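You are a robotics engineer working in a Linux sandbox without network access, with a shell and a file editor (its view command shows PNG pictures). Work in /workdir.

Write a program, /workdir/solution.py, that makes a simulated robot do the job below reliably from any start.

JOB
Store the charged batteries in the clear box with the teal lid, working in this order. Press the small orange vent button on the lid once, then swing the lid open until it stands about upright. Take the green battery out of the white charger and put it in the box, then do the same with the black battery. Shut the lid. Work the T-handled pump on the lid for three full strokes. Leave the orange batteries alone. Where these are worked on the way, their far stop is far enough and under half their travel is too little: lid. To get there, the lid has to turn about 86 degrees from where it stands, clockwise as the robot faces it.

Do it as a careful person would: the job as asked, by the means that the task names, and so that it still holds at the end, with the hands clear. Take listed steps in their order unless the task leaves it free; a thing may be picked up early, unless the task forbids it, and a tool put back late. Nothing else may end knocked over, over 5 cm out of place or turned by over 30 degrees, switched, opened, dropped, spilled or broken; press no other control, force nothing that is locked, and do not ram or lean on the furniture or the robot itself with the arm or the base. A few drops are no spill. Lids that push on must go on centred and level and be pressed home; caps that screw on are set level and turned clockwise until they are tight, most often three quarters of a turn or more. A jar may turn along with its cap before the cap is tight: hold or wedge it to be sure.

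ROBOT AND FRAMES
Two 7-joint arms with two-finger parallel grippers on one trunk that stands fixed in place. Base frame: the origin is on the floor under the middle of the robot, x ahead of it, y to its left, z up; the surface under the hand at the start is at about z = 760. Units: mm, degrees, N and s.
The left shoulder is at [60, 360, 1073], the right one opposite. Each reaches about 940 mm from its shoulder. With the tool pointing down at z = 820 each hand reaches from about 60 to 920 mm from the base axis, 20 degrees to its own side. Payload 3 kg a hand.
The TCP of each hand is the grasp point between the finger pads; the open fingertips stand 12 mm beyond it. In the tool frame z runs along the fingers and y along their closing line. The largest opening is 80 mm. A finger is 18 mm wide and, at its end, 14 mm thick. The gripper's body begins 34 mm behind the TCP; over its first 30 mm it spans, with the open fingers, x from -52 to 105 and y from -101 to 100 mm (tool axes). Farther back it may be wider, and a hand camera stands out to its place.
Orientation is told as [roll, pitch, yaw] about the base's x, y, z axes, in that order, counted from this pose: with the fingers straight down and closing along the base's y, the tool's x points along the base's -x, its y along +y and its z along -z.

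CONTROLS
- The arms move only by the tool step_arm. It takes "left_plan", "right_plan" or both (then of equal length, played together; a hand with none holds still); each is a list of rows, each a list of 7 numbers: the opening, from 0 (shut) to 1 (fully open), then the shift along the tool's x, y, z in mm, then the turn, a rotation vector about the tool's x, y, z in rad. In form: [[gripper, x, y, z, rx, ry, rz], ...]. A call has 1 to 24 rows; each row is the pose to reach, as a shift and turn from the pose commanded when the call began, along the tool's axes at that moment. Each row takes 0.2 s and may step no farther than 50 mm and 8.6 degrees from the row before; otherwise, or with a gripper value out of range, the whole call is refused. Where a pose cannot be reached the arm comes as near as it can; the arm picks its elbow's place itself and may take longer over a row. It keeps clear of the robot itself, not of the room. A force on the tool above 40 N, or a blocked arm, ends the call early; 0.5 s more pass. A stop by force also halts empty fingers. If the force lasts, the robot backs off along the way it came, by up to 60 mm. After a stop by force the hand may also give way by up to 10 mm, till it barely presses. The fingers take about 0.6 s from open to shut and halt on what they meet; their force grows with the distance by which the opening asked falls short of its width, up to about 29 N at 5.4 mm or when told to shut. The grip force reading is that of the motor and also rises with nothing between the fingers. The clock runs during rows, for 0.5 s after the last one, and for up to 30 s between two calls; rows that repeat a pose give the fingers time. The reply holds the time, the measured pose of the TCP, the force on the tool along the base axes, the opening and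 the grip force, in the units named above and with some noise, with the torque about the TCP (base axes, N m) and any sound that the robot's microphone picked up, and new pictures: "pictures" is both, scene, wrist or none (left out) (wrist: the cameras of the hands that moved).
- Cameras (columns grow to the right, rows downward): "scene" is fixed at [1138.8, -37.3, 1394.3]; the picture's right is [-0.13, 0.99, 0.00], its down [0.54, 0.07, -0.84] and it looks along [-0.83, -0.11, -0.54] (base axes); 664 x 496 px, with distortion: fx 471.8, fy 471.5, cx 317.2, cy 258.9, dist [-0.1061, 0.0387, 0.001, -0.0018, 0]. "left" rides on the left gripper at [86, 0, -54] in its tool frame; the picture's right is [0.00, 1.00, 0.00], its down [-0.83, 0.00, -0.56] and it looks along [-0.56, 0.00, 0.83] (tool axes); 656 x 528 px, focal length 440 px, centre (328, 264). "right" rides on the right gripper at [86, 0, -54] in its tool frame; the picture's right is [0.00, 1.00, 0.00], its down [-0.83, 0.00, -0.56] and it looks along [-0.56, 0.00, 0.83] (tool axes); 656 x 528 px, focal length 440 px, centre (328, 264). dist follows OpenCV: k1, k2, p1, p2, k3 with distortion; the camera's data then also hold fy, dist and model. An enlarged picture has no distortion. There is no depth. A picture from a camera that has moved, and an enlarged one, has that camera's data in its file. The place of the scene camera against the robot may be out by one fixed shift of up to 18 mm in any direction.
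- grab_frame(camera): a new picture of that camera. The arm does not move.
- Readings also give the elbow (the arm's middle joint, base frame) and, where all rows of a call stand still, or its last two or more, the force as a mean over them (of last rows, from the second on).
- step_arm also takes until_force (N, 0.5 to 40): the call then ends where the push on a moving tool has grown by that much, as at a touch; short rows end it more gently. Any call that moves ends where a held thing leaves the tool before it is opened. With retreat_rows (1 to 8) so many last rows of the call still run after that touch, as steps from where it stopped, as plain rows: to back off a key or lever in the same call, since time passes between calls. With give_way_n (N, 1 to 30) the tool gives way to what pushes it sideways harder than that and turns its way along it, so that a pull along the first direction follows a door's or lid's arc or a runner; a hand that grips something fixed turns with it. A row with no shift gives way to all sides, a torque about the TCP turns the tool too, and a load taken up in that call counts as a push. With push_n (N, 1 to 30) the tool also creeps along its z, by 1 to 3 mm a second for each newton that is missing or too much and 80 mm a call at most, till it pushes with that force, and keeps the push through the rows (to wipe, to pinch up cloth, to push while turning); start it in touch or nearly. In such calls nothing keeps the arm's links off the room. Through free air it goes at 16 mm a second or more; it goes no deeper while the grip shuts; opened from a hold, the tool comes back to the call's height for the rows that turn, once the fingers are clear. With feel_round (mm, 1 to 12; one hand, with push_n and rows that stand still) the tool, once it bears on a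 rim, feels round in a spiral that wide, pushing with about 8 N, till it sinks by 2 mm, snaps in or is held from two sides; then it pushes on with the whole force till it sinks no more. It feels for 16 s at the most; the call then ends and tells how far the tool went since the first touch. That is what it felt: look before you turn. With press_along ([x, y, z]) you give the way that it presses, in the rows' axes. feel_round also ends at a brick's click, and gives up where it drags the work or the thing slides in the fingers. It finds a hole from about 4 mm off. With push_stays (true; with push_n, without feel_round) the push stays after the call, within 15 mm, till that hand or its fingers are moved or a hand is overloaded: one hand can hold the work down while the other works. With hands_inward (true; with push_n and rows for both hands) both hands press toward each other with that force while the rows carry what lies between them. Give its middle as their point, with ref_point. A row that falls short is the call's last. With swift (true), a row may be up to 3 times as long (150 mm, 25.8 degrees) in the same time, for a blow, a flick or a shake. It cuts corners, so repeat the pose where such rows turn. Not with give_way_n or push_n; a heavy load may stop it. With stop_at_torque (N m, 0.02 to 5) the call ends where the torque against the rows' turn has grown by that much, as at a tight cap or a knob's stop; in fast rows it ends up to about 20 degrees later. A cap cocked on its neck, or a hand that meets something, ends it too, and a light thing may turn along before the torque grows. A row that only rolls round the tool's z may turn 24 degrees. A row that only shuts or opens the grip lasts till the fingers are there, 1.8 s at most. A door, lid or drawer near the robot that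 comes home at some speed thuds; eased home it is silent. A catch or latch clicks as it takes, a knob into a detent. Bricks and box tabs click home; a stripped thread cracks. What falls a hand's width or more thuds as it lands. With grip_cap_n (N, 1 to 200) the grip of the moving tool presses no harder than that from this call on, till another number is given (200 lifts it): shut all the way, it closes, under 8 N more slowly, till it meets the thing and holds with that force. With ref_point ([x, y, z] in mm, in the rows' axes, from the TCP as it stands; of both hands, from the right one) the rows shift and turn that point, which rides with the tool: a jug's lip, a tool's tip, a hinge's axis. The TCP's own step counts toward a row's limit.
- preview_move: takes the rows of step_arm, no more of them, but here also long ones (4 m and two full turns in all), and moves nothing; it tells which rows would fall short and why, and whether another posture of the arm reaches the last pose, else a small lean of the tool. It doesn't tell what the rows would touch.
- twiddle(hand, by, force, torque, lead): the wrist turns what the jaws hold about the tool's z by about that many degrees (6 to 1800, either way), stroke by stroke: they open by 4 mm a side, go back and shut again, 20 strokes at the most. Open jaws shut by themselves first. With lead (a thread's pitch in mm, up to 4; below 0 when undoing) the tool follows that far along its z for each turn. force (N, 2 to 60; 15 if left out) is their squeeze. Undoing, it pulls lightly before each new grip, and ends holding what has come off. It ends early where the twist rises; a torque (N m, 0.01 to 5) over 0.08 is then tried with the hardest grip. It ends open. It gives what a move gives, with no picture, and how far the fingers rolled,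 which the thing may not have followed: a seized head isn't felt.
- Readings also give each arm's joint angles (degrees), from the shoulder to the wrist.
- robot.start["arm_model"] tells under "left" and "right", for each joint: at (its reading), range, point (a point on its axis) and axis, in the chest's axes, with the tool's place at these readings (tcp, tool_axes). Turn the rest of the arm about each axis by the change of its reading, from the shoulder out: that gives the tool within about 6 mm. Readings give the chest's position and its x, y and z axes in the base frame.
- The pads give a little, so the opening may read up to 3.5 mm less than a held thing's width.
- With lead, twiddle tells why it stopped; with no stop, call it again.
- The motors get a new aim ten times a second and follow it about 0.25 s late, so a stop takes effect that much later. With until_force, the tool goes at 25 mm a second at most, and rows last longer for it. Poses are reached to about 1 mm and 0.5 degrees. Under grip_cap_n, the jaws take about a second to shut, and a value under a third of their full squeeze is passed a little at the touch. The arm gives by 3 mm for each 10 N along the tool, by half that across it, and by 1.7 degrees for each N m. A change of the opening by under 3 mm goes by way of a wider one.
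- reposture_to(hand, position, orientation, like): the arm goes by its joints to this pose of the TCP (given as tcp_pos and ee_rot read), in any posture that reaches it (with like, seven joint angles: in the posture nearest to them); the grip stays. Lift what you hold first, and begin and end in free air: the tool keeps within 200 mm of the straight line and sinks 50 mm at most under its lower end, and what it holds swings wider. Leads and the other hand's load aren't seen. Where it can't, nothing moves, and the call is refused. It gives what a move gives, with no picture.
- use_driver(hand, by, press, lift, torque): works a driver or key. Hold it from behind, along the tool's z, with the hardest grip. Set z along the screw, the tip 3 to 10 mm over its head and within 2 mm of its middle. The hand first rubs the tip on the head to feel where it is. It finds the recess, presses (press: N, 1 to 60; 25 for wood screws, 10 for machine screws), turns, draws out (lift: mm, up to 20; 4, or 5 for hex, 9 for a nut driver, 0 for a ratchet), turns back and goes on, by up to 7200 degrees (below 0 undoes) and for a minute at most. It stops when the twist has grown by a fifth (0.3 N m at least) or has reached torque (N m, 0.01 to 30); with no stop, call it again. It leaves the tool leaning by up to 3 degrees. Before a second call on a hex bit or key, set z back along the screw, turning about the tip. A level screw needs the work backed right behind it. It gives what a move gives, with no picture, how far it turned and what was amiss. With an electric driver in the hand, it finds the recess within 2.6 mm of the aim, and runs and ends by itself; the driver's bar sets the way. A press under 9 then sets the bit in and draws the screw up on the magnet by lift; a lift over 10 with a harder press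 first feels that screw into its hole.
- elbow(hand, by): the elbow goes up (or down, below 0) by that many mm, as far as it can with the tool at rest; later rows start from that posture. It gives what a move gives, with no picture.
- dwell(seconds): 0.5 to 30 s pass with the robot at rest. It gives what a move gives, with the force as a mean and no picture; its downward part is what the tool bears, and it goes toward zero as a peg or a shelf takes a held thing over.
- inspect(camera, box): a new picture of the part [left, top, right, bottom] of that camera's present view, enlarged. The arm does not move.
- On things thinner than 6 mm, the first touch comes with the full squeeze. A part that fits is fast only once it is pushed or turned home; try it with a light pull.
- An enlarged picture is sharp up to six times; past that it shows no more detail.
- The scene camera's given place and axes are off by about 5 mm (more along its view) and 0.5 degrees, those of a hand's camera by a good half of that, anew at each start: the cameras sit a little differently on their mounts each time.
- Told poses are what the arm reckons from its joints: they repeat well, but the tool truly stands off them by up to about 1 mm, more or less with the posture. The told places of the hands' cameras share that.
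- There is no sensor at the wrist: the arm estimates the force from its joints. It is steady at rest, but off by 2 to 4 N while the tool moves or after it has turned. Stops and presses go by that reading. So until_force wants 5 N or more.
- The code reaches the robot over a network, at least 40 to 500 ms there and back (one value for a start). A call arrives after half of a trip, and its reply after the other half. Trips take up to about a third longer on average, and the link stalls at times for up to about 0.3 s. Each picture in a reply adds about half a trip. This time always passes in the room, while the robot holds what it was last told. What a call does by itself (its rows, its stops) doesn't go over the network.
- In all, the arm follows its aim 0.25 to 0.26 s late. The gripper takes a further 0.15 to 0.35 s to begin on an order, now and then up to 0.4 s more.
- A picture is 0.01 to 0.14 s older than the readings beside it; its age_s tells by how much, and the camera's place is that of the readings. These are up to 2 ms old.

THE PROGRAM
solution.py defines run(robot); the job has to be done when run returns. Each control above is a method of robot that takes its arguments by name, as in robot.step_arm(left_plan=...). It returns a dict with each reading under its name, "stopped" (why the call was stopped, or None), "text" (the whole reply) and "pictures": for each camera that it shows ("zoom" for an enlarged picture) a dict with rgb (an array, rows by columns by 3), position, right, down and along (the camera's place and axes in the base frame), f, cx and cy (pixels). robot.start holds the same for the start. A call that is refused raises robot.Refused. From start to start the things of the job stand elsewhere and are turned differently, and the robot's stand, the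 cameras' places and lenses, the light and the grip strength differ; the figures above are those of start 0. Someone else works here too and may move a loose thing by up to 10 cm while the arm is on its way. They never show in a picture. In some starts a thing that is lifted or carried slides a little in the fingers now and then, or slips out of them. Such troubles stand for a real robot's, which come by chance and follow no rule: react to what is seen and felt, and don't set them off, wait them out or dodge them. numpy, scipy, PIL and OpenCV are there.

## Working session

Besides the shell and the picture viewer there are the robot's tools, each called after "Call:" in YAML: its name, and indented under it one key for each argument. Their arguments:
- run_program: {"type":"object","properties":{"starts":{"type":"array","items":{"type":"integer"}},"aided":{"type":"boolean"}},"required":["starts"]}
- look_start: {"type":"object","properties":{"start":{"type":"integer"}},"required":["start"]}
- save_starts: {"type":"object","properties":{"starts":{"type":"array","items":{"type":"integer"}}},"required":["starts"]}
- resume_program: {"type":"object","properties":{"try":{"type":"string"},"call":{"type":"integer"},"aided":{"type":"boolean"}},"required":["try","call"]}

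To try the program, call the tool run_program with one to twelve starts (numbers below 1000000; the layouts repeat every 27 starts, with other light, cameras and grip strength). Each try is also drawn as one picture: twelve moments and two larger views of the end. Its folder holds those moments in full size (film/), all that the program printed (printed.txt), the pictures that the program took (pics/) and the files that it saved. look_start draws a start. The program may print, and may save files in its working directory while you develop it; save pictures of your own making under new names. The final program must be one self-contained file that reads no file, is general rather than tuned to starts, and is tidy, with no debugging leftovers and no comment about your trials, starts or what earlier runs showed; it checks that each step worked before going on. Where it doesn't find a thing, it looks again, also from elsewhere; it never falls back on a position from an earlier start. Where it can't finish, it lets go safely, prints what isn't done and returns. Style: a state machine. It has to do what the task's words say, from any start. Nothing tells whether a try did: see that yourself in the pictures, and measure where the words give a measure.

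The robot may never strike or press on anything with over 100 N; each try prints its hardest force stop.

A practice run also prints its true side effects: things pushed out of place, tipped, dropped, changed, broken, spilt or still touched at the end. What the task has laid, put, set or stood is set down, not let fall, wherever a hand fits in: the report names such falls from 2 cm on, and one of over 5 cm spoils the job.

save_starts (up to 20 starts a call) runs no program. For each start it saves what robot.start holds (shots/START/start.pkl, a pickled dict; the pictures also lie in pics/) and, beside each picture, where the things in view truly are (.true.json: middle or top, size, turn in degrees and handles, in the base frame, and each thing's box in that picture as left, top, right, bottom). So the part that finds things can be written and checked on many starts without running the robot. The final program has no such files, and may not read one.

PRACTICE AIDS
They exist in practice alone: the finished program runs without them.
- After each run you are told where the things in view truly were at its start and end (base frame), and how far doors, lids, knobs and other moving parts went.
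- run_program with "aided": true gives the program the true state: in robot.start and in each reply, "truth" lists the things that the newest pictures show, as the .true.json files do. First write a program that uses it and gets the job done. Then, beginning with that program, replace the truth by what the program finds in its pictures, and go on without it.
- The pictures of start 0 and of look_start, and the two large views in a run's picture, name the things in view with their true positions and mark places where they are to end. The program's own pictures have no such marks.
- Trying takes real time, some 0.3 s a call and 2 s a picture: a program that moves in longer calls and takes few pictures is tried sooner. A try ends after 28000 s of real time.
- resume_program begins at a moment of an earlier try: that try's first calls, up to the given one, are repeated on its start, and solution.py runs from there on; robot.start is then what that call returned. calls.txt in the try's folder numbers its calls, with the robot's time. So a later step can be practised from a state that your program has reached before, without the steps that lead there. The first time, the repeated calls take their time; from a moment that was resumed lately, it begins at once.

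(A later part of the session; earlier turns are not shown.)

```bash
cd /workdir && ls . src dev runs && wc -l src/*.py && cat src/a_things.py src/b_vision.py
```

```text
.:
__pycache__
dev
pics
runs
shots
solution.py
src
start0

dev:
all.sh
build.sh
dimlib.py
dims.py
dims2.py
ed.py
fing.py
fing2.py
harness.py
kin.py
lib0.py
list.py
mock.py
mont.py
ov.py
pr.sh
rect.py
replay.py
study.py
study2.py
tab.py
truth.py
tv.py
vis0.py

runs:
002_start0
003_start0
004_start0
005_start0
006_start0
007_start1
007_start11
007_start6

src:
a_things.py
b_vision.py
c_arm.py
d_job.py
  173 src/a_things.py
  312 src/b_vision.py
  347 src/c_arm.py
  399 src/d_job.py
 1231 total
"""Store the two charged batteries in the vacuum box.

A state machine (class Job) vents and opens the box, moves the green and then
the black battery into it, shuts the lid and pumps three strokes. Things are
found by fitting their shapes to the pictures, and are looked at again just
before they are touched. Every path is tried on a model of the arm first.

Lengths are in mm and angles in degrees. A pose is (x, y, z, facing, lean):
facing is the heading of the hand's camera side, and lean tips the fingers
toward that side, about their closing line.
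"""
import enum
import itertools
from typing import NamedTuple

import cv2
import numpy as np
from scipy.spatial.transform import Rotation

DESK = 760.0
HOVER = DESK + 340            # at this height the hand turns freely over the open lid
ALOFT = DESK + 510            # at this height the hands come to the work and leave it
WIDE = 80.0                   # the gripper's full opening
STROKES = 3
FREE_STEP, CARRY_STEP = 45.0, 25.0    # length of a row, with empty fingers and with a battery
GATE = np.array([420.0, 0.0, ALOFT, 180.0, 0.0])   # the pose between parking and the work

# The box, as (from the hinge toward the tab, along the hinge, height).
HINGE = np.array([0.0, 0.0, DESK + 94])
MIDDLE = np.array([83.0, 0.0, DESK + 4])
RIM = DESK + 88
INSIDE = 71.0                 # from the middle to a wall
BUTTON = np.array([125.0, 45.0, DESK + 104])
TAB = np.array([177.0, 0.0, DESK + 93])
TAB_WIDTH = 50.0
HANDLE = np.array([73.0, 0.0, DESK + 172])
HANDLE_WIDTH = 16.0
PUMP_TRAVEL = 40.0
UPRIGHT = 90.0
AJAR = 2.5                    # a lid that is seen above this angle is not shut

# The charger and its batteries.
BAY_OFFSET = 22.0
BAY_TOP = DESK + 22
SEATED = DESK + 26            # height of a battery's axis in its bay
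CELL_WIDTH = 13.5
CELL_LENGTH = 50.0

# The fingers, along the tool from the TCP.
FINGERTIP = 12.0
GROOVE = 3.0
PALM = 34.0


class Setback(Exception):
    """A step did not work; it may be tried again after a new look."""


# --------------------------------------------------------------------------
# Shapes
# --------------------------------------------------------------------------

CORNERS = np.array(list(itertools.product((-1.0, 1.0), repeat=3)))
ROUNDING = np.array(list(itertools.product((0.0, 1.0), repeat=3))[1:])
ROUNDING /= np.linalg.norm(ROUNDING, axis=1, keepdims=True)


def turn(axis, angle):
    return Rotation.from_euler(axis, angle, degrees=True).as_matrix()


def wrap(angle):
    return (angle + 180.0) % 360.0 - 180.0


def apart(a, b):
    """Distance between two places, seen from above."""
    return float(np.hypot(a[0] - b[0], a[1] - b[1]))


def block(low, high, radius):
    """Points whose hull is a block with rounded edges."""
    low, high = np.array(low, float), np.array(high, float)
    reach = (high - low) / 2 - radius + radius * ROUNDING
    return ((low + high) / 2 + CORNERS[:, None] * reach).reshape(-1, 3)


def rod(centre, axis, length, width):
    """Points whose hull is a cylinder along axis 0, 1 or 2."""
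    angles = np.linspace(0, 2 * np.pi, 16, endpoint=False)
    points = [(end * length, width * np.cos(a), width * np.sin(a))
              for end in (-1, 1) for a in angles]
    return np.roll(points, axis, 1) / 2 + centre


# The slab has points along its length, so that a part of it can be drawn
# when the rest is behind the camera.
LID_PARTS = (
    np.vstack([block((10, -77.3, RIM), (end, 77.3, RIM + 12), 4.7) for end in (60, 110, 160.5)]),
    block((156, -24.4, RIM), (183.8, 24.4, RIM + 10), 2.2),
    rod(HANDLE, 1, 60, HANDLE_WIDTH))
HINGE_PART = block((-3.5, -24.5, RIM - 22), (6.5, 24.5, RIM + 10.5), 2)
BARREL_PART = rod((HANDLE[0], 0, RIM + 38), 2, 52, 32)
PAD_PART = np.array(
    [(side * (2.65 + 6.8 * np.cos(a)), WIDE / 2 + y, 5 + 6.8 * np.sin(a))
     for side in (-1, 1) for a in np.linspace(0, np.pi / 2, 5) for y in (0.3, 8.95)]
    + [(x, WIDE / 2 + y, -5.8) for x in (-9.45, 9.45) for y in (0.3, 8.7)])


class Box(NamedTuple):
    """The middle of the hinge, the heading of the tab and the lid's angle."""
    x: float
    y: float
    heading: float
    angle: float

    def on_body(self, points):
        return np.asarray(points) @ turn("z", self.heading).T + (self.x, self.y, 0)

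    def on_lid(self, points):
        return self.on_body((points - HINGE) @ turn("y", -self.angle).T + HINGE)

    @property
    def middle(self):
        return self.on_body(MIDDLE)

    def centred(self, place):
        x, y = np.asarray(place[:2]) - self.middle[:2] + (self.x, self.y)
        return self._replace(x=x, y=y)

    def holds(self, place):
        offset = (place - self.middle) @ turn("z", self.heading)
        return bool(np.abs(offset[:2]).max() < INSIDE + 2)

    def shape(self):
        """The teal solids, and those that may hide them."""
        teal = [self.on_lid(part) for part in LID_PARTS] + [self.on_body(HINGE_PART)]
        return teal, [self.on_lid(BARREL_PART)]

    def blocks(self):
        """Blocks (frame, low, high) to keep clear of: the walls, and the parts of the lid."""
        walls = [(self.on_body, (x, -75, DESK), (x + 4, 75, RIM)) for x in (8, 154)]
        walls += [(self.on_body, (8, y, DESK), (158, y + 4, RIM)) for y in (-75, 71)]
        return walls, [(self.on_lid, (0, -77, RIM), (160, 77, RIM + 12)),
                       (self.on_lid, (160, -25, RIM), (184, 25, RIM + 10)),
                       (self.on_lid, (57, -16, RIM), (89, 16, RIM + 64)),
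                       (self.on_lid, HANDLE - (8, 30, 8), HANDLE + (8, 30, 8))]


class Charger(NamedTuple):
    """The point between the bays, and the heading of their length."""
    x: float
    y: float
    heading: float

    def on_body(self, points):
        return np.asarray(points) @ turn("z", self.heading).T + (self.x, self.y, 0)

    def shape(self):
        """The black bays, and the batteries that may hide them."""
        sides = (-BAY_OFFSET, BAY_OFFSET)
        bays = [block((-30, y - 11.1, DESK + 12), (30, y + 11.1, BAY_TOP), 1.6) for y in sides]
        cells = [rod((0, y, SEATED), 0, CELL_LENGTH + 2, CELL_WIDTH) for y in sides]
        return [self.on_body(bay) for bay in bays], [self.on_body(cell) for cell in cells]


class Cell(NamedTuple):
    """A battery: its middle, the heading of its length, and whether it is in a bay."""
    place: np.ndarray
    heading: float
    seated: bool


# --------------------------------------------------------------------------
# Seeing
# --------------------------------------------------------------------------

class View:
    """A picture with its camera, and maps of the colours that matter."""

    def __init__(self, picture, place=None, axes=None):
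        told_axes = [picture[key] for key in ("right", "down", "along")]
        self.place = np.array(picture["position"] if place is None else place, float)
        self.axes = np.array(told_axes if axes is None else axes, float)
        self.focal = np.array([picture["f"], picture.get("fy") or picture["f"]], float)
        self.centre = np.array([picture["cx"], picture["cy"]]) - 0.5
        dist = picture.get("dist")
        self.dist = np.zeros(5) if dist is None else np.array(dist, float)

        rgb = cv2.GaussianBlur(np.asarray(picture["rgb"], np.float32), (0, 0), 0.7)
        red, green, blue = cv2.split(rgb)
        level = (red + green + blue) / 3 + 20
        self.teal = np.clip((np.minimum(green, blue) - red) / level / 0.3 + 0.2, 0, 1)
        self.green = (green - np.maximum(red, blue)) / level
        self.orange = (red - green) / level
        self.warm = (red - blue) / level
        self.light = red / np.float32(np.percentile(red[::4, ::4], 85) + 1)
        self.dark = np.clip((150 - np.maximum(np.maximum(red, green), blue)) / 110, 0, 1)
        self.clear = np.zeros_like(red)
        self.clear[4:-4, 4:-4] = 1

    def depth(self, points):
        return (points - self.place) @ self.axes[2]

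    def project(self, points):
        local = (points - self.place) @ self.axes.T
        depth = np.maximum(local[..., 2], 1.0)
        x, y = local[..., 0] / depth, local[..., 1] / depth
        if self.dist.any():
            k1, k2, p1, p2, k3 = self.dist
            r = np.minimum(x * x + y * y, 1.5)
            x, y = (x * k + 2 * p1 * x * y + p2 * (r + 2 * x * x),
                    y * k + 2 * p2 * x * y + p1 * (r + 2 * y * y))
        return np.stack([x, y], -1) * self.focal + self.centre

    def ground(self, pixels, height):
        """Where the rays through these pixels pass the given height."""
        flat = (np.reshape(pixels, (-1, 1, 2)) - self.centre) / self.focal
        flat = cv2.undistortPoints(flat, np.eye(3), self.dist)[:, 0]
        rays = flat @ self.axes[:2] + self.axes[2]
        return self.place + rays * (height - self.place[2]) / np.minimum(rays[:, 2:], -1e-3)

    def erase(self, image, solids):
        for solid in solids:
            pixels = np.round(self.project(solid)).astype(np.int32)
            cv2.fillConvexPoly(image, cv2.convexHull(pixels), 0)

    def at(self, image, points):
        return sample(image, self.project(points))


def sample(image, pixels):
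    x, y = (np.atleast_2d(pixels[..., k]).astype(np.float32) for k in (0, 1))
    return cv2.remap(image, x, y, cv2.INTER_LINEAR).reshape(pixels.shape[:-1])


def blobs(mask, least_area):
    found = cv2.findContours(mask.astype(np.uint8), cv2.RETR_EXTERNAL, cv2.CHAIN_APPROX_NONE)[0]
    return [blob for blob in found if cv2.contourArea(blob) >= least_area]


def within_reach(place):
    return 200 < place[0] < 1000 and abs(place[1]) < 600


def desk_grid(span, step):
    steps = np.arange(-span, span + 0.1, step)
    return np.array([(x, y, 0.0) for x in steps for y in steps])


class Outline:
    """Evenly spaced points on the outline that convex solids have in a view."""

    def __init__(self, view, solids, covers):
        points = np.vstack(solids + covers)
        pixels, depth = view.project(points), view.depth(points)
        owner = np.repeat(np.arange(len(solids + covers)), [len(s) for s in solids + covers])
        hulls = {}
        for n in np.unique(owner):
            mine = np.flatnonzero((owner == n) & (depth > 20))
            if len(mine) > 3:
                order = cv2.convexHull(pixels[mine].astype(np.float32), returnPoints=False)
                ring = mine[order[:, 0]]
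                sides = pixels[np.roll(ring, -1)] - pixels[ring]
                length = np.linalg.norm(sides, axis=1) + 1e-9
                hulls[n] = ring, sides[:, ::-1] * (1, -1) / length[:, None], length
        rows = [np.zeros((0, 5))]
        for n in sorted(set(hulls) & set(range(len(solids)))):
            ring, normal, length = hulls[n]
            way = np.r_[0, np.cumsum(length)]
            marks = np.arange(0, way[-1], max(3.0, way[-1] / 1500))
            side = np.searchsorted(way, marks, "right").clip(1, len(ring)) - 1
            a, b, share = ring[side], np.roll(ring, -1)[side], (marks - way[side]) / length[side]
            spots = pixels[a] + (pixels[b] - pixels[a]) * share[:, None]
            free = np.ones(len(marks), bool)
            for other, out, _ in (hull for m, hull in hulls.items() if m != n):
                free &= (spots @ out.T - (out * pixels[other]).sum(1)).max(1) > 2
            share = share * depth[a] / (share * depth[a] + (1 - share) * depth[b])
            rows.append(np.column_stack([a, b, share, normal[side]])[free])
        rows = np.vstack(rows)
        self.ends, self.share, self.normal = rows[:, :2].T.astype(int), rows[:, 2:3], rows[:, 3:]

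    def on(self, solids):
        """The same points on solids that may have moved a little."""
        first, second = np.vstack(solids)[self.ends]
        return first + (second - first) * self.share


def slide_outline(view, image, shape, shifts, slack):
    """The shift at which a shape stands out best in a colour map, and how well."""
    outline = Outline(view, *shape)
    some = slice(None, None, len(outline.normal) // 120 + 1)
    points, normal = outline.on(shape[0])[some], outline.normal[some]
    if len(points) < 10:
        return 0.0, np.zeros(3)
    across = normal * np.maximum(slack * view.focal[0] / view.depth(points), 1.5)[:, None]
    pixels = view.project(points + shifts[:, None])
    inner, outer = pixels - across, pixels + across
    seen = sample(view.clear, inner) * sample(view.clear, outer)
    contrast = (seen * (sample(image, inner) - sample(image, outer))).mean(1)
    best = np.argmax(contrast * (1 - 1e-3 * np.linalg.norm(shifts, axis=1)))
    return float(contrast[best]), shifts[best]


def fit_outline(view, image, shape, guess, spread, reaches):
    """Fit shape(values) to the edges of a colour map.

    Gives the values, the share of the visible outline that lies on an edge,
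    and the share of the outline that is visible.
    """
    guess, stiffness = np.array(guess, float), np.array(spread, float) ** -2
    values = guess.copy()
    for reach in reaches:
        solids, covers = shape(values)
        outline = Outline(view, solids, covers)
        if len(outline.normal) < 20:
            return guess, 0.0, 0.0
        pixels = view.project(outline.on(solids))
        steps = np.arange(-reach - 1, reach + 1.1, 0.5)
        lines = pixels[:, None] + steps[:, None] * outline.normal[:, None]
        seen = sample(view.clear, lines).min(1) > 0.9
        if seen.sum() < 20:
            return guess, 0.0, 0.0
        profile = sample(image, lines)
        drop = profile[:, :-4] - profile[:, 4:]
        near = np.abs(np.arange(drop.shape[1]) - drop.argmax(1)[:, None]) <= 3
        peak = near * np.clip(drop - drop.max(1, keepdims=True) / 2, 0, None) + 1e-9
        offset = peak @ steps[2:-2] / peak.sum(1)
        trust = seen * np.clip(drop.max(1) / 0.25 - 0.2, 0, 1)
        nudged = [view.project(outline.on(shape(values + nudge)[0]))
                  for nudge in 0.05 * np.eye(len(values))]
        slope = ((nudged - pixels) * outline.normal).sum(2).T / 0.05
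        change = np.zeros(len(values))
        for scale in reach / np.array([1, 2, 3, 4]):
            weight = 0.1 * trust / (1 + ((offset - slope @ change) / scale) ** 2) ** 2
            change = np.linalg.solve(slope.T * weight @ slope + np.diag(stiffness),
                                     slope.T @ (weight * offset) + stiffness * (guess - values))
        values += change
    matched = (np.abs(offset - slope @ change) < 2) & (trust > 0.4)
    return values, matched.sum() / seen.sum(), seen.mean()


class Mount(NamedTuple):
    """A hand camera's place and axes in the tool frame, and how sure they are."""
    place: np.ndarray
    axes: np.ndarray
    match: float


def calibrate(picture, tcp, tool):
    """Correct the told mount of a hand camera by where it sees the open finger pads."""
    told = [picture[key] for key in ("right", "down", "along")]
    view = View(picture, (picture["position"] - tcp) @ tool, np.array(told) @ tool)

    def twist(values):
        return Rotation.from_rotvec(view.axes[2] * values[3], degrees=True).as_matrix()

    def pads(values):
        return [PAD_PART * (1, side, 1) @ twist(values).T + values[:3] for side in (-1, 1)], []

    toward = -view.place / np.linalg.norm(view.place)
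    shifts = np.vstack([desk_grid(8, 0.5) @ view.axes + toward * far for far in range(-6, 7, 3)])
    shift = slide_outline(view, view.dark, pads(np.zeros(4)), shifts, 0.65)[1]
    values, match, _ = fit_outline(view, view.dark, pads, [*shift, 0], (5, 5, 5, 0.5), (6, 4, 3))
    if match < 0.6:
        return Mount(view.place, view.axes, 0.0)
    return Mount((view.place - values[:3]) @ twist(values), view.axes @ twist(values), match)


def fit_box(view, box, span, step):
    """Settle a guess of the box on its outline; also gives fit_outline's two shares."""
    shift = slide_outline(view, view.teal, box.shape(), desk_grid(span, step), 0.7 * step)[1]
    values, match, seen = fit_outline(
        view, view.teal, lambda values: Box(*values).shape(),
        box.centred(box.middle + shift), (6, 6, 4, 5 if box.angle else 1), (14, 8, 4, 3))
    box = Box(*values)
    return box._replace(angle=box.angle if box.angle > AJAR else 0.0), match, seen


def sees_button(view, box):
    spots = box.on_lid(BUTTON + desk_grid(4, 4))
    return bool(np.mean(view.at(view.orange, spots) > 0.4) > 0.7)


def track_box(view, box):
    """The box, if the view shows it about where it was."""
    found, match, _ = fit_box(view, box, 9, 3)
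    return found if match > 0.6 and apart(found.middle, box.middle) < 14 else None


def search_box(view, angles, known=None):
    """Look for the box all over a view. Gives a score up to about 1, and the box."""
    headings = range(0, 360, 15) if known is None else known.heading + np.arange(-45, 46, 15)
    guesses = []
    for blob, angle in itertools.product(blobs(view.teal * view.clear > 0.55, 400), angles):
        edge = view.ground(blob[::3], RIM + 10 + 80 * np.sin(np.radians(angle)))
        size = cv2.contourArea(edge[:, :2].astype(np.float32))
        if not within_reach(edge.mean(0)) or size < 2500:
            continue
        for heading in headings:
            box = Box(0, 0, heading, angle)
            box = box.centred(edge.mean(0) + box.middle - box.on_lid(LID_PARTS[0]).mean(0))
            contrast, shift = slide_outline(view, view.teal, box.shape(), desk_grid(70, 10), 7)
            guesses.append((contrast, box.centred(box.middle + shift)))
    results = [(0.0, None)]
    for _, guess in sorted(guesses, reverse=True)[:6]:
        box, match, seen = fit_box(view, guess, 8, 4)
        face = box.on_lid(desk_grid(50, 20) + (MIDDLE[0], 0, RIM + 6))
        filled = view.at(view.teal * view.clear, face).sum() / (view.at(view.clear, face).sum() + 1)
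        doubt = 0.7 if box.angle < 20 and not sees_button(view, box) else 1.0
        results.append((match * min(1, seen / 0.7) * min(1, filled / 0.6) * doubt, box))
    return max(results, key=lambda result: result[0])


def track_charger(view, charger):
    """The charger, if the view shows it about where it was."""
    dark = np.clip(1.1 - view.light / 0.8, 0, 1)
    shift = slide_outline(view, dark, charger.shape(), desk_grid(12, 1.5), 1.5)[1]
    values, match, seen = fit_outline(view, dark, lambda values: Charger(*values).shape(),
                                      np.add(charger, shift), (5, 5, 5), (5, 3, 2))
    return Charger(*values) if match > 0.6 and seen > 0.6 else None


def search_charger(view):
    """Look all over a view for two dark bays side by side on white."""
    grid = np.stack(np.meshgrid(np.arange(250, 1050, 2.5), np.arange(-600, 600, 2.5),
                                [BAY_TOP - 3], indexing="ij"), -1)[:, :, 0]
    white = np.clip(view.light / 0.8, 0, 1) * np.clip(1.4 - 2 * np.abs(view.warm), 0, 1)
    dark = np.clip(1.3 - view.light / 0.6, 0, 1)
    pixels = view.project(grid)
    white, dark = sample(white * view.clear, pixels), sample(dark * view.clear, pixels)
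    window = desk_grid(60, 2.5).reshape(49, 49, 3)
    guesses = []
    for heading in range(-90, 90, 10):
        along, across, _ = np.moveaxis(window @ turn("z", heading), -1, 0)
        strips = ((dark, -BAY_OFFSET, 9), (dark, BAY_OFFSET, 9),
                  (white, 0, 5), (white, -42, 4), (white, 42, 4))
        score = 1.0
        for image, middle, half in strips:
            kernel = np.float32((np.abs(along) < 28) & (np.abs(across - middle) < half))
            score = score * cv2.filter2D(image, -1, kernel / kernel.sum())
        x, y, _ = grid.reshape(-1, 3)[score.argmax()]
        guesses.append((score.max(), Charger(x, y, heading)))
    score, guess = max(guesses)
    return track_charger(view, guess) if score > 0.15 else None


def seated_cells(view, charger):
    """The batteries in the bays, by colour. The black one shows by its bright cap."""
    def shade(image, side, first, last):
        spots = [(x, side + y, SEATED) for x in np.linspace(first, last, 5) for y in (-3, 0, 3)]
        return np.median(view.at(image, charger.on_body(spots)))

    cells = {}
    for side in (-BAY_OFFSET, BAY_OFFSET):
        cell = Cell(charger.on_body((0, side, SEATED)), charger.heading, True)
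        ends = shade(view.light, side, 17, 23), shade(view.light, side, -23, -17)
        if shade(view.green, side, -8, 8) > 0.12:
            cells["green"] = cell
        elif max(ends) > shade(view.light, side, -8, 8) + 0.17:
            cells["black"] = cell
    return cells


def loose_cells(view, colour, charger):
    """All patches in a view with the colour and size of a lying battery's sleeve."""
    if colour == "green":
        mask = view.clear * (view.green > 0.12)
    else:
        mask = view.clear * (view.light < 0.42) * (view.teal < 0.6) * (view.warm < 0.35)
        view.erase(mask, charger.shape()[0] if charger else [])
    mask = cv2.morphologyEx(mask, cv2.MORPH_CLOSE, np.ones((3, 3)))
    mask = cv2.morphologyEx(mask, cv2.MORPH_OPEN, np.ones((4, 4)))
    cells = []
    for blob in blobs(mask, 100):
        edge = view.ground(blob, DESK + CELL_WIDTH / 2)[:, :2].astype(np.float32)
        (x, y), (length, width), heading = cv2.minAreaRect(edge)
        if length < width:
            length, width, heading = width, length, heading + 90
        if 27 < length < 64 and 8 < width < 24 and cv2.contourArea(edge) > 0.6 * length * width:
            cells.append(Cell(np.array([x, y, DESK + CELL_WIDTH / 2]), heading, False))
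    return [cell for cell in cells if within_reach(cell.place)]
```

```bash
cd /workdir && cat src/c_arm.py
```

```text
# --------------------------------------------------------------------------
# Moving
# --------------------------------------------------------------------------

# Balls (x, y, z, radius) that cover the left hand and wrist, in the tool frame.
HAND_BALLS = np.array(
    [(0, y, -56, 20) for y in np.linspace(-82, 82, 7)]
    + [(0, y, -76, 26) for y in np.linspace(-78, 78, 5)]
    + [(0, y, -96, 30) for y in (-70, 0, 70)]
    + [(-38, y, z, 17) for y in (-8, 8) for z in (-68, -88)]
    + [(88, 0, -57, 21), (65, 0, -72, 12), (45, 0, -85, 12), (0, 60, -122, 30)]
    + [(0, 0, z, 48) for z in (-130, -175, -207, -245)], float)
# Balls (along, across, radius) that cover the forearm, from the wrist.
FOREARM_BALLS = np.array(
    [(0, 0, 56), (0, 40, 52), (0, 82, 50), (-50, 92, 36), (-90, 88, 35), (-130, 80, 35),
     (-175, 50, 45), (-220, 10, 56), (-270, 0, 58), (-330, 0, 60)], float)
FINGER_PART = np.array([(x, y, z) for x in (-11, 11) for y, z in
                        ((-1, 13), (15, 13), (-1, -8), (30, -34), (8, -34))], float)


def pose_at(place, facing, lean):
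    return np.array([*place, facing, lean], float)


def at_height(pose, height):
    return np.array([*pose[:2], height, *pose[3:]], float)


def raised(pose, by):
    return at_height(pose, pose[2] + by)


def tool_axes(poses):
    """The tool's axes, as columns, at one pose or at several."""
    angles = np.insert(poses[..., 3:], 1, 180.0, axis=-1)
    return Rotation.from_euler("ZXY", angles, degrees=True).as_matrix()


def strides(a, b, step, swing):
    """How many steps of that length and turn lie between two poses."""
    return max(np.linalg.norm((b - a)[:3]) / step, np.linalg.norm((b - a)[3:]) / swing)


def between(a, b, step, swing):
    """Evenly spaced poses after a, up to b."""
    return list(np.linspace(a, b, int(np.ceil(strides(a, b, step, swing))) + 1)[1:])


class Arm:
    """A model of one arm that works on many postures at once."""

    def __init__(self, start, name):
        model = start["arm_model"][name]
        origin, chest = np.array(start["chest position"]), np.array(start["chest axes"])
        self.side = 1 if name == "left" else -1
        self.rest = np.array(model["at"])
        self.least, self.most = np.array(model["range"]).T
        self.points = model["point"] @ chest + origin
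        self.axes = model["axis"] @ chest
        self.tcp = model["tcp"] @ chest + origin
        self.tool = (model["tool_axes"] @ chest).T

    def forward(self, joints):
        """The TCP, the tool's axes, and the point and axis of each joint."""
        turned = np.tile(np.eye(3), (len(joints), 1, 1))
        points, axes = [np.tile(self.points[0], (len(joints), 1))], []
        links = np.diff([*self.points, self.tcp], axis=0)
        for link, axis, angles in zip(links, self.axes, (joints - self.rest).T):
            axes.append(turned @ axis)
            turned = turned @ Rotation.from_rotvec(np.outer(angles, axis), degrees=True).as_matrix()
            points.append(points[-1] + turned @ link)
        return points[-1], turned @ self.tool, np.stack(points[:-1], 1), np.stack(axes, 1)

    def reach(self, joints, poses):
        """The nearest postures for these poses, and by how much they miss."""
        goal = tool_axes(poses)
        for _ in range(3):
            tcp, tool, points, axes = self.forward(joints)
            miss = np.hstack([poses[:, :3] - tcp, 150 * np.cross(tool, goal, axis=1).sum(2)])
            slope = np.concatenate([np.cross(axes, tcp[:, None] - points), 300 * axes], 2)
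            damped = slope.transpose(0, 2, 1) @ slope + 100 * np.eye(6)
            change = (slope @ np.linalg.solve(damped, miss[:, :, None]))[:, :, 0]
            joints = np.clip(joints + np.degrees(change), self.least, self.most)
        return joints, np.linalg.norm(miss, axis=1)

    def postures(self, pose, sways):
        """Postures for a high pose near the robot, with the elbow swayed to either side."""
        joints = np.array([(20 - sway, -12, sway, 100, 0, 90, 20) for sway in sways], float)
        for _ in range(4):
            joints, _ = self.reach(joints, np.tile(pose, (len(sways), 1)))
        return joints

    def leeway(self, joints):
        """Degrees left to a joint's stop, a stretched elbow or a folded wrist."""
        return np.column_stack([joints - self.least, self.most - joints,
                                joints[:, 3] - 33, 145 - joints[:, 5]]).min(1)

    def balls(self, joints, extra):
        """Centres and radii of the extra balls on the tool, then of those on the arm."""
        tcp, tool, points, axes = self.forward(joints)
        hand = np.vstack([extra, HAND_BALLS * (1, self.side, 1, 1)])
        centres = [tcp[:, None] + hand[:, :3] @ tool.transpose(0, 2, 1),
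                   points[:, 4:5] - self.side * FOREARM_BALLS[:, :2] @ axes[:, 4:6]]
        return np.concatenate(centres, 1), np.r_[hand[:, 3], FOREARM_BALLS[:, 2]]


class Hand:
    """One arm of the robot: its moves, its readings and its camera."""

    def __init__(self, robot, name):
        self.robot, self.name, self.reply = robot, name, robot.start
        self.arm = Arm(robot.start, name)
        self.mount = calibrate(robot.start["pictures"][name], *self.measured())
        self.parking = GATE + (0, 460 * self.arm.side, 0, 0, 0)
        self.pose, self.opening, self.sounds = self.parking, WIDE, ""
        self.view = self.viewed = None
        self.adopt_readings()

    def reading(self, key):
        return np.array(self.reply[f"{self.name}_{key}"], float)

    def measured(self):
        turned = Rotation.from_euler("xyz", self.reading("ee_rot"), degrees=True).as_matrix()
        return self.reading("tcp_pos"), turned * (-1, 1, -1)

    def adopt_readings(self):
        """Take the measured pose as the commanded one."""
        place, self.tool = self.measured()
        facing = np.degrees(np.arctan2(self.tool[0, 1], -self.tool[1, 1]))
        lean = np.degrees(np.arctan2(self.tool[2, 0], -self.tool[2, 2]))
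        self.pose = pose_at(place, self.pose[3] + wrap(facing - self.pose[3]), lean)

    @property
    def parked(self):
        return apart(self.pose, self.parking) < 50

    def grips(self, width):
        return self.opening == 0 and -4.5 < self.reading("width") - width < 4.5

    def play(self, poses, **options):
        """Play one row for each pose. Gives why the robot stopped early, or None."""
        self.sounds = ""
        for batch in np.array_split(poses, (len(poses) + 23) // 24):
            tools = tool_axes(batch)
            rows = np.column_stack([np.full(len(batch), self.opening / WIDE),
                                    (batch - self.pose)[:, :3] @ self.tool,
                                    Rotation.from_matrix(self.tool.T @ tools).as_rotvec()])
            self.reply = self.robot.step_arm(**{f"{self.name}_plan": rows.tolist()}, **options)
            self.sounds += "".join(line for line in self.reply["text"].splitlines()
                                   if line.startswith("heard"))
            self.pose, self.tool = batch[-1], tools[-1]
            if self.reply["stopped"]:
                self.pose = batch[len(batch) // 2]
                self.adopt_readings()
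                return self.reply["stopped"]
        return None

    def move(self, corners, step=FREE_STEP):
        """Go by straight lines through these poses, with that many mm to a row."""
        poses = []
        for a, b in zip([self.pose, *corners], corners):
            leg = between(a, b, step, 8.0)
            poses += leg + leg[-1:]
        self.settle(self.play(poses or [self.pose]))

    def glide(self, curve, rows):
        """Follow evenly spaced poses in so many rows, slowly at the beginning and the end."""
        curve = np.array([self.pose, *curve])
        progress = (1 - np.cos(np.linspace(0, np.pi, rows + 1)[1:])) / 2
        marks = np.linspace(0, 1, len(curve))
        self.settle(self.play(np.column_stack([np.interp(progress, marks, c) for c in curve.T])))

    def reposture(self, pose, joints):
        """Go by the joints from one high pose to another."""
        self.reply = self.robot.reposture_to(hand=self.name, position=pose[:3].tolist(),
                                             orientation=[0, 0, 0], like=joints.tolist())
        self.pose = pose
        self.settle(self.reply["stopped"])

    def settle(self, stopped):
        """Check that a move got to its end, and keep the commanded pose true."""
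        aim = self.pose
        self.adopt_readings()
        error = strides(aim, self.pose, 3.0, 1.5)
        if stopped or error > 4:
            raise Setback(stopped or f"the {self.name} hand fell short of its aim")
        if error < 1:
            self.pose, self.tool = aim, tool_axes(aim)

    def sink(self, height, force=8.0):
        """Go slowly down to a height. Tells whether a touch ended the move before."""
        stopped = self.play(between(self.pose, at_height(self.pose, height), 20.0, 8.0),
                            until_force=force)
        return bool(stopped)

    def set_opening(self, opening, force=200):
        self.opening = opening
        self.play([self.pose] * 2, grip_cap_n=force)

    def look(self):
        """The view from this hand since its last move, with the fingers left out."""
        if self.viewed is not self.reply:
            picture = self.robot.grab_frame(camera=self.name)["pictures"][self.name]
            tcp, tool = self.measured()
            view = View(picture, tcp + tool @ self.mount.place, self.mount.axes @ tool.T)
            finger = FINGER_PART + (0, self.reading("width") / 2, 0)
            view.erase(view.clear, [finger * (1, side, 1) @ tool.T + tcp for side in (-1, 1)])
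            self.view, self.viewed = view, self.reply
        return self.view


# --------------------------------------------------------------------------
# Planning
# --------------------------------------------------------------------------

class Route(NamedTuple):
    """How a hand gets to a piece of work, and the poses of that work."""
    hand: Hand
    gated: bool               # whether it begins at the gate, or where the hand is
    joints: np.ndarray        # the posture in which it begins
    way: list
    work: np.ndarray
    choice: int
    dislike: float


def gaps(centres, radii, frame, low, high):
    """From each ball to a block whose corners are given in a thing's frame."""
    middle = np.add(low, high) / 2
    axes = frame(middle + np.eye(3)) - frame(middle)
    beyond = np.abs((centres - frame(middle)) @ axes.T) - np.subtract(high, middle)
    return np.linalg.norm(np.maximum(beyond, 0), axis=-1) - radii


def shortfall(value, wanted, unit):
    return (np.maximum(wanted - value, 0) / unit) ** 2


class Planner:
    """Picks the hand, the grasp and the way that keep farthest from everything."""

    HOPELESS = 1000.0
    DETOUR = 3.0              # what it costs to go by the gate

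    def __init__(self, box, charger, opening, loaded):
        self.loaded = loaded
        self.fingers = [(0, side * (opening / 2 + out), z, radius) for side in (-1, 1)
                        for out, z, radius in ((6, 4, 8), (12, -17, 13))]
        if loaded:
            self.fingers.append((0, 0, FINGERTIP, CELL_LENGTH / 2))
        self.middle = GATE[:3] if box is None else box.middle
        self.walls, self.solids = ([], []) if box is None else box.blocks()
        sides = [self.middle[1]]
        if charger is not None:
            self.solids.append((charger.on_body, (-50, -50, DESK), (50, 50, SEATED + 7)))
            sides.append(charger.y)
        self.zone = min(sides) - 120, max(sides) + 120

    def best(self, hands, choices, sways=(-55, -30, 0, 30, 55)):
        """The best route for one of the choices, each a dislike and the poses of the work.

        The choices are first ranked as if nothing stood between the hand and
        the work; real ways are then tried for the best few.
        """
        starts = [(hand, False, hand.reading("joint angles")) for hand in hands if not hand.parked]
        if sways:
            starts += [(hand, True, joints) for hand in hands
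                       for joints in hand.arm.postures(GATE, sways)]
        drafts = [Route(hand, gated, joints, [GATE if gated else hand.pose, work[0]],
                        work, choice, dislike + self.DETOUR * gated)
                  for hand, gated, joints in starts
                  for choice, (dislike, poses) in enumerate(choices)
                  for work in self.windings(hand, np.array(poses))]
        routes = [draft._replace(way=way) for _, draft in self.ranked(drafts, True)[:8]
                  for way in self.ways(*draft.way)]
        cost, route = self.ranked(routes, False)[0]
        if cost > self.HOPELESS:
            raise Setback("there is no clear way to the place")
        return route

    @staticmethod
    def windings(hand, work):
        """The work with its facing counted in each way that the wrist might allow."""
        whole_turns = [work + (0, 0, 0, 360 * n, 0) for n in range(-2, 3)]
        return [w for w in whole_turns if abs(w[0, 3] - 180 + 80 * hand.arm.side) < 210]

    def ways(self, start, goal):
        """Ways between two poses, at several heights, that rise, turn and sink at several spots."""
        if strides(start, goal, 30, 15) < 1:
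            return [[start, goal]]
        spots = start[:2], self.middle[:2], goal[:2]
        heights = np.unique(np.maximum([RIM + 105, HOVER - 90, HOVER], min(start[2], goal[2])))
        return [[start, *(pose_at((*spots[n], height), *pose[3:])
                          for n, pose in zip(order, (start, start, goal, goal))), goal]
                for height in heights
                for order in itertools.combinations_with_replacement(range(3), 4)]

    def ranked(self, routes, draft):
        pairs = []
        for hand in dict.fromkeys(route.hand for route in routes):
            own = [route for route in routes if route.hand is hand]
            pairs += zip(self.costs(hand.arm, own, draft), own)
        return sorted(pairs, key=lambda pair: pair[0])

    def costs(self, arm, routes, draft):
        """Play the routes on the arm's model, and add up what speaks against each."""
        paths, arrivals = [], np.zeros(len(routes))
        for k, route in enumerate(routes):
            corners = [*route.way, *route.work[1:]]
            legs = [between(a, b, 30, 12) for a, b in zip(corners, corners[1:])]
            paths.append(sum(legs, []))
            arrivals[k] = sum(map(len, legs[:len(route.way) - 1]))
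        joints = np.array([route.joints for route in routes])
        costs = np.array([route.dislike for route in routes], float)
        lengths = np.array([len(path) for path in paths])
        for n in range(lengths.max()):
            live = np.flatnonzero((n < lengths) & (costs < self.HOPELESS))
            if not live.size:
                break
            poses = np.array([paths[k][n] for k in live])
            joints[live], miss = arm.reach(joints[live], poses)
            costs[live] += (0.03 + self.loaded * (poses[:, 2] - DESK) / 2000
                            + shortfall(arm.leeway(joints[live]), 14, 8)
                            + self.HOPELESS * (miss > 3))
            if draft:
                live = live[n >= arrivals[live] - 1]
            if live.size:
                costs[live] += self.crowding(arm, joints[live], n >= arrivals[live])
        return costs

    def crowding(self, arm, joints, working):
        """How much too near to things each posture comes. At work the fingers may touch."""
        centres, radii = arm.balls(joints, self.fingers)
        excused = 1e3 * np.outer(working, np.arange(len(radii)) < len(self.fingers))
        x, y, z = np.moveaxis(centres, -1, 0)
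        room = np.min([gaps(centres, radii, *wall) for wall in self.walls]
                      + [gaps(centres, radii, *solid) + excused for solid in self.solids]
                      + [z - radii - DESK + excused], axis=2)
        cost = ((shortfall(room, 35, 25) + shortfall(room, 0, 0.4)).sum(0)
                + shortfall(room[len(self.walls):], 14, 4).sum(0))

        # Tall things may stand beside the work, so the arm keeps over it where it can.
        stray = np.min([np.maximum(self.zone[0] - y, y - self.zone[1]),
                        x - self.middle[0], z - (DESK + 280), ALOFT - 30 - z], axis=0) + radii
        return cost + shortfall(-stray.max(1), 0, 60)
```

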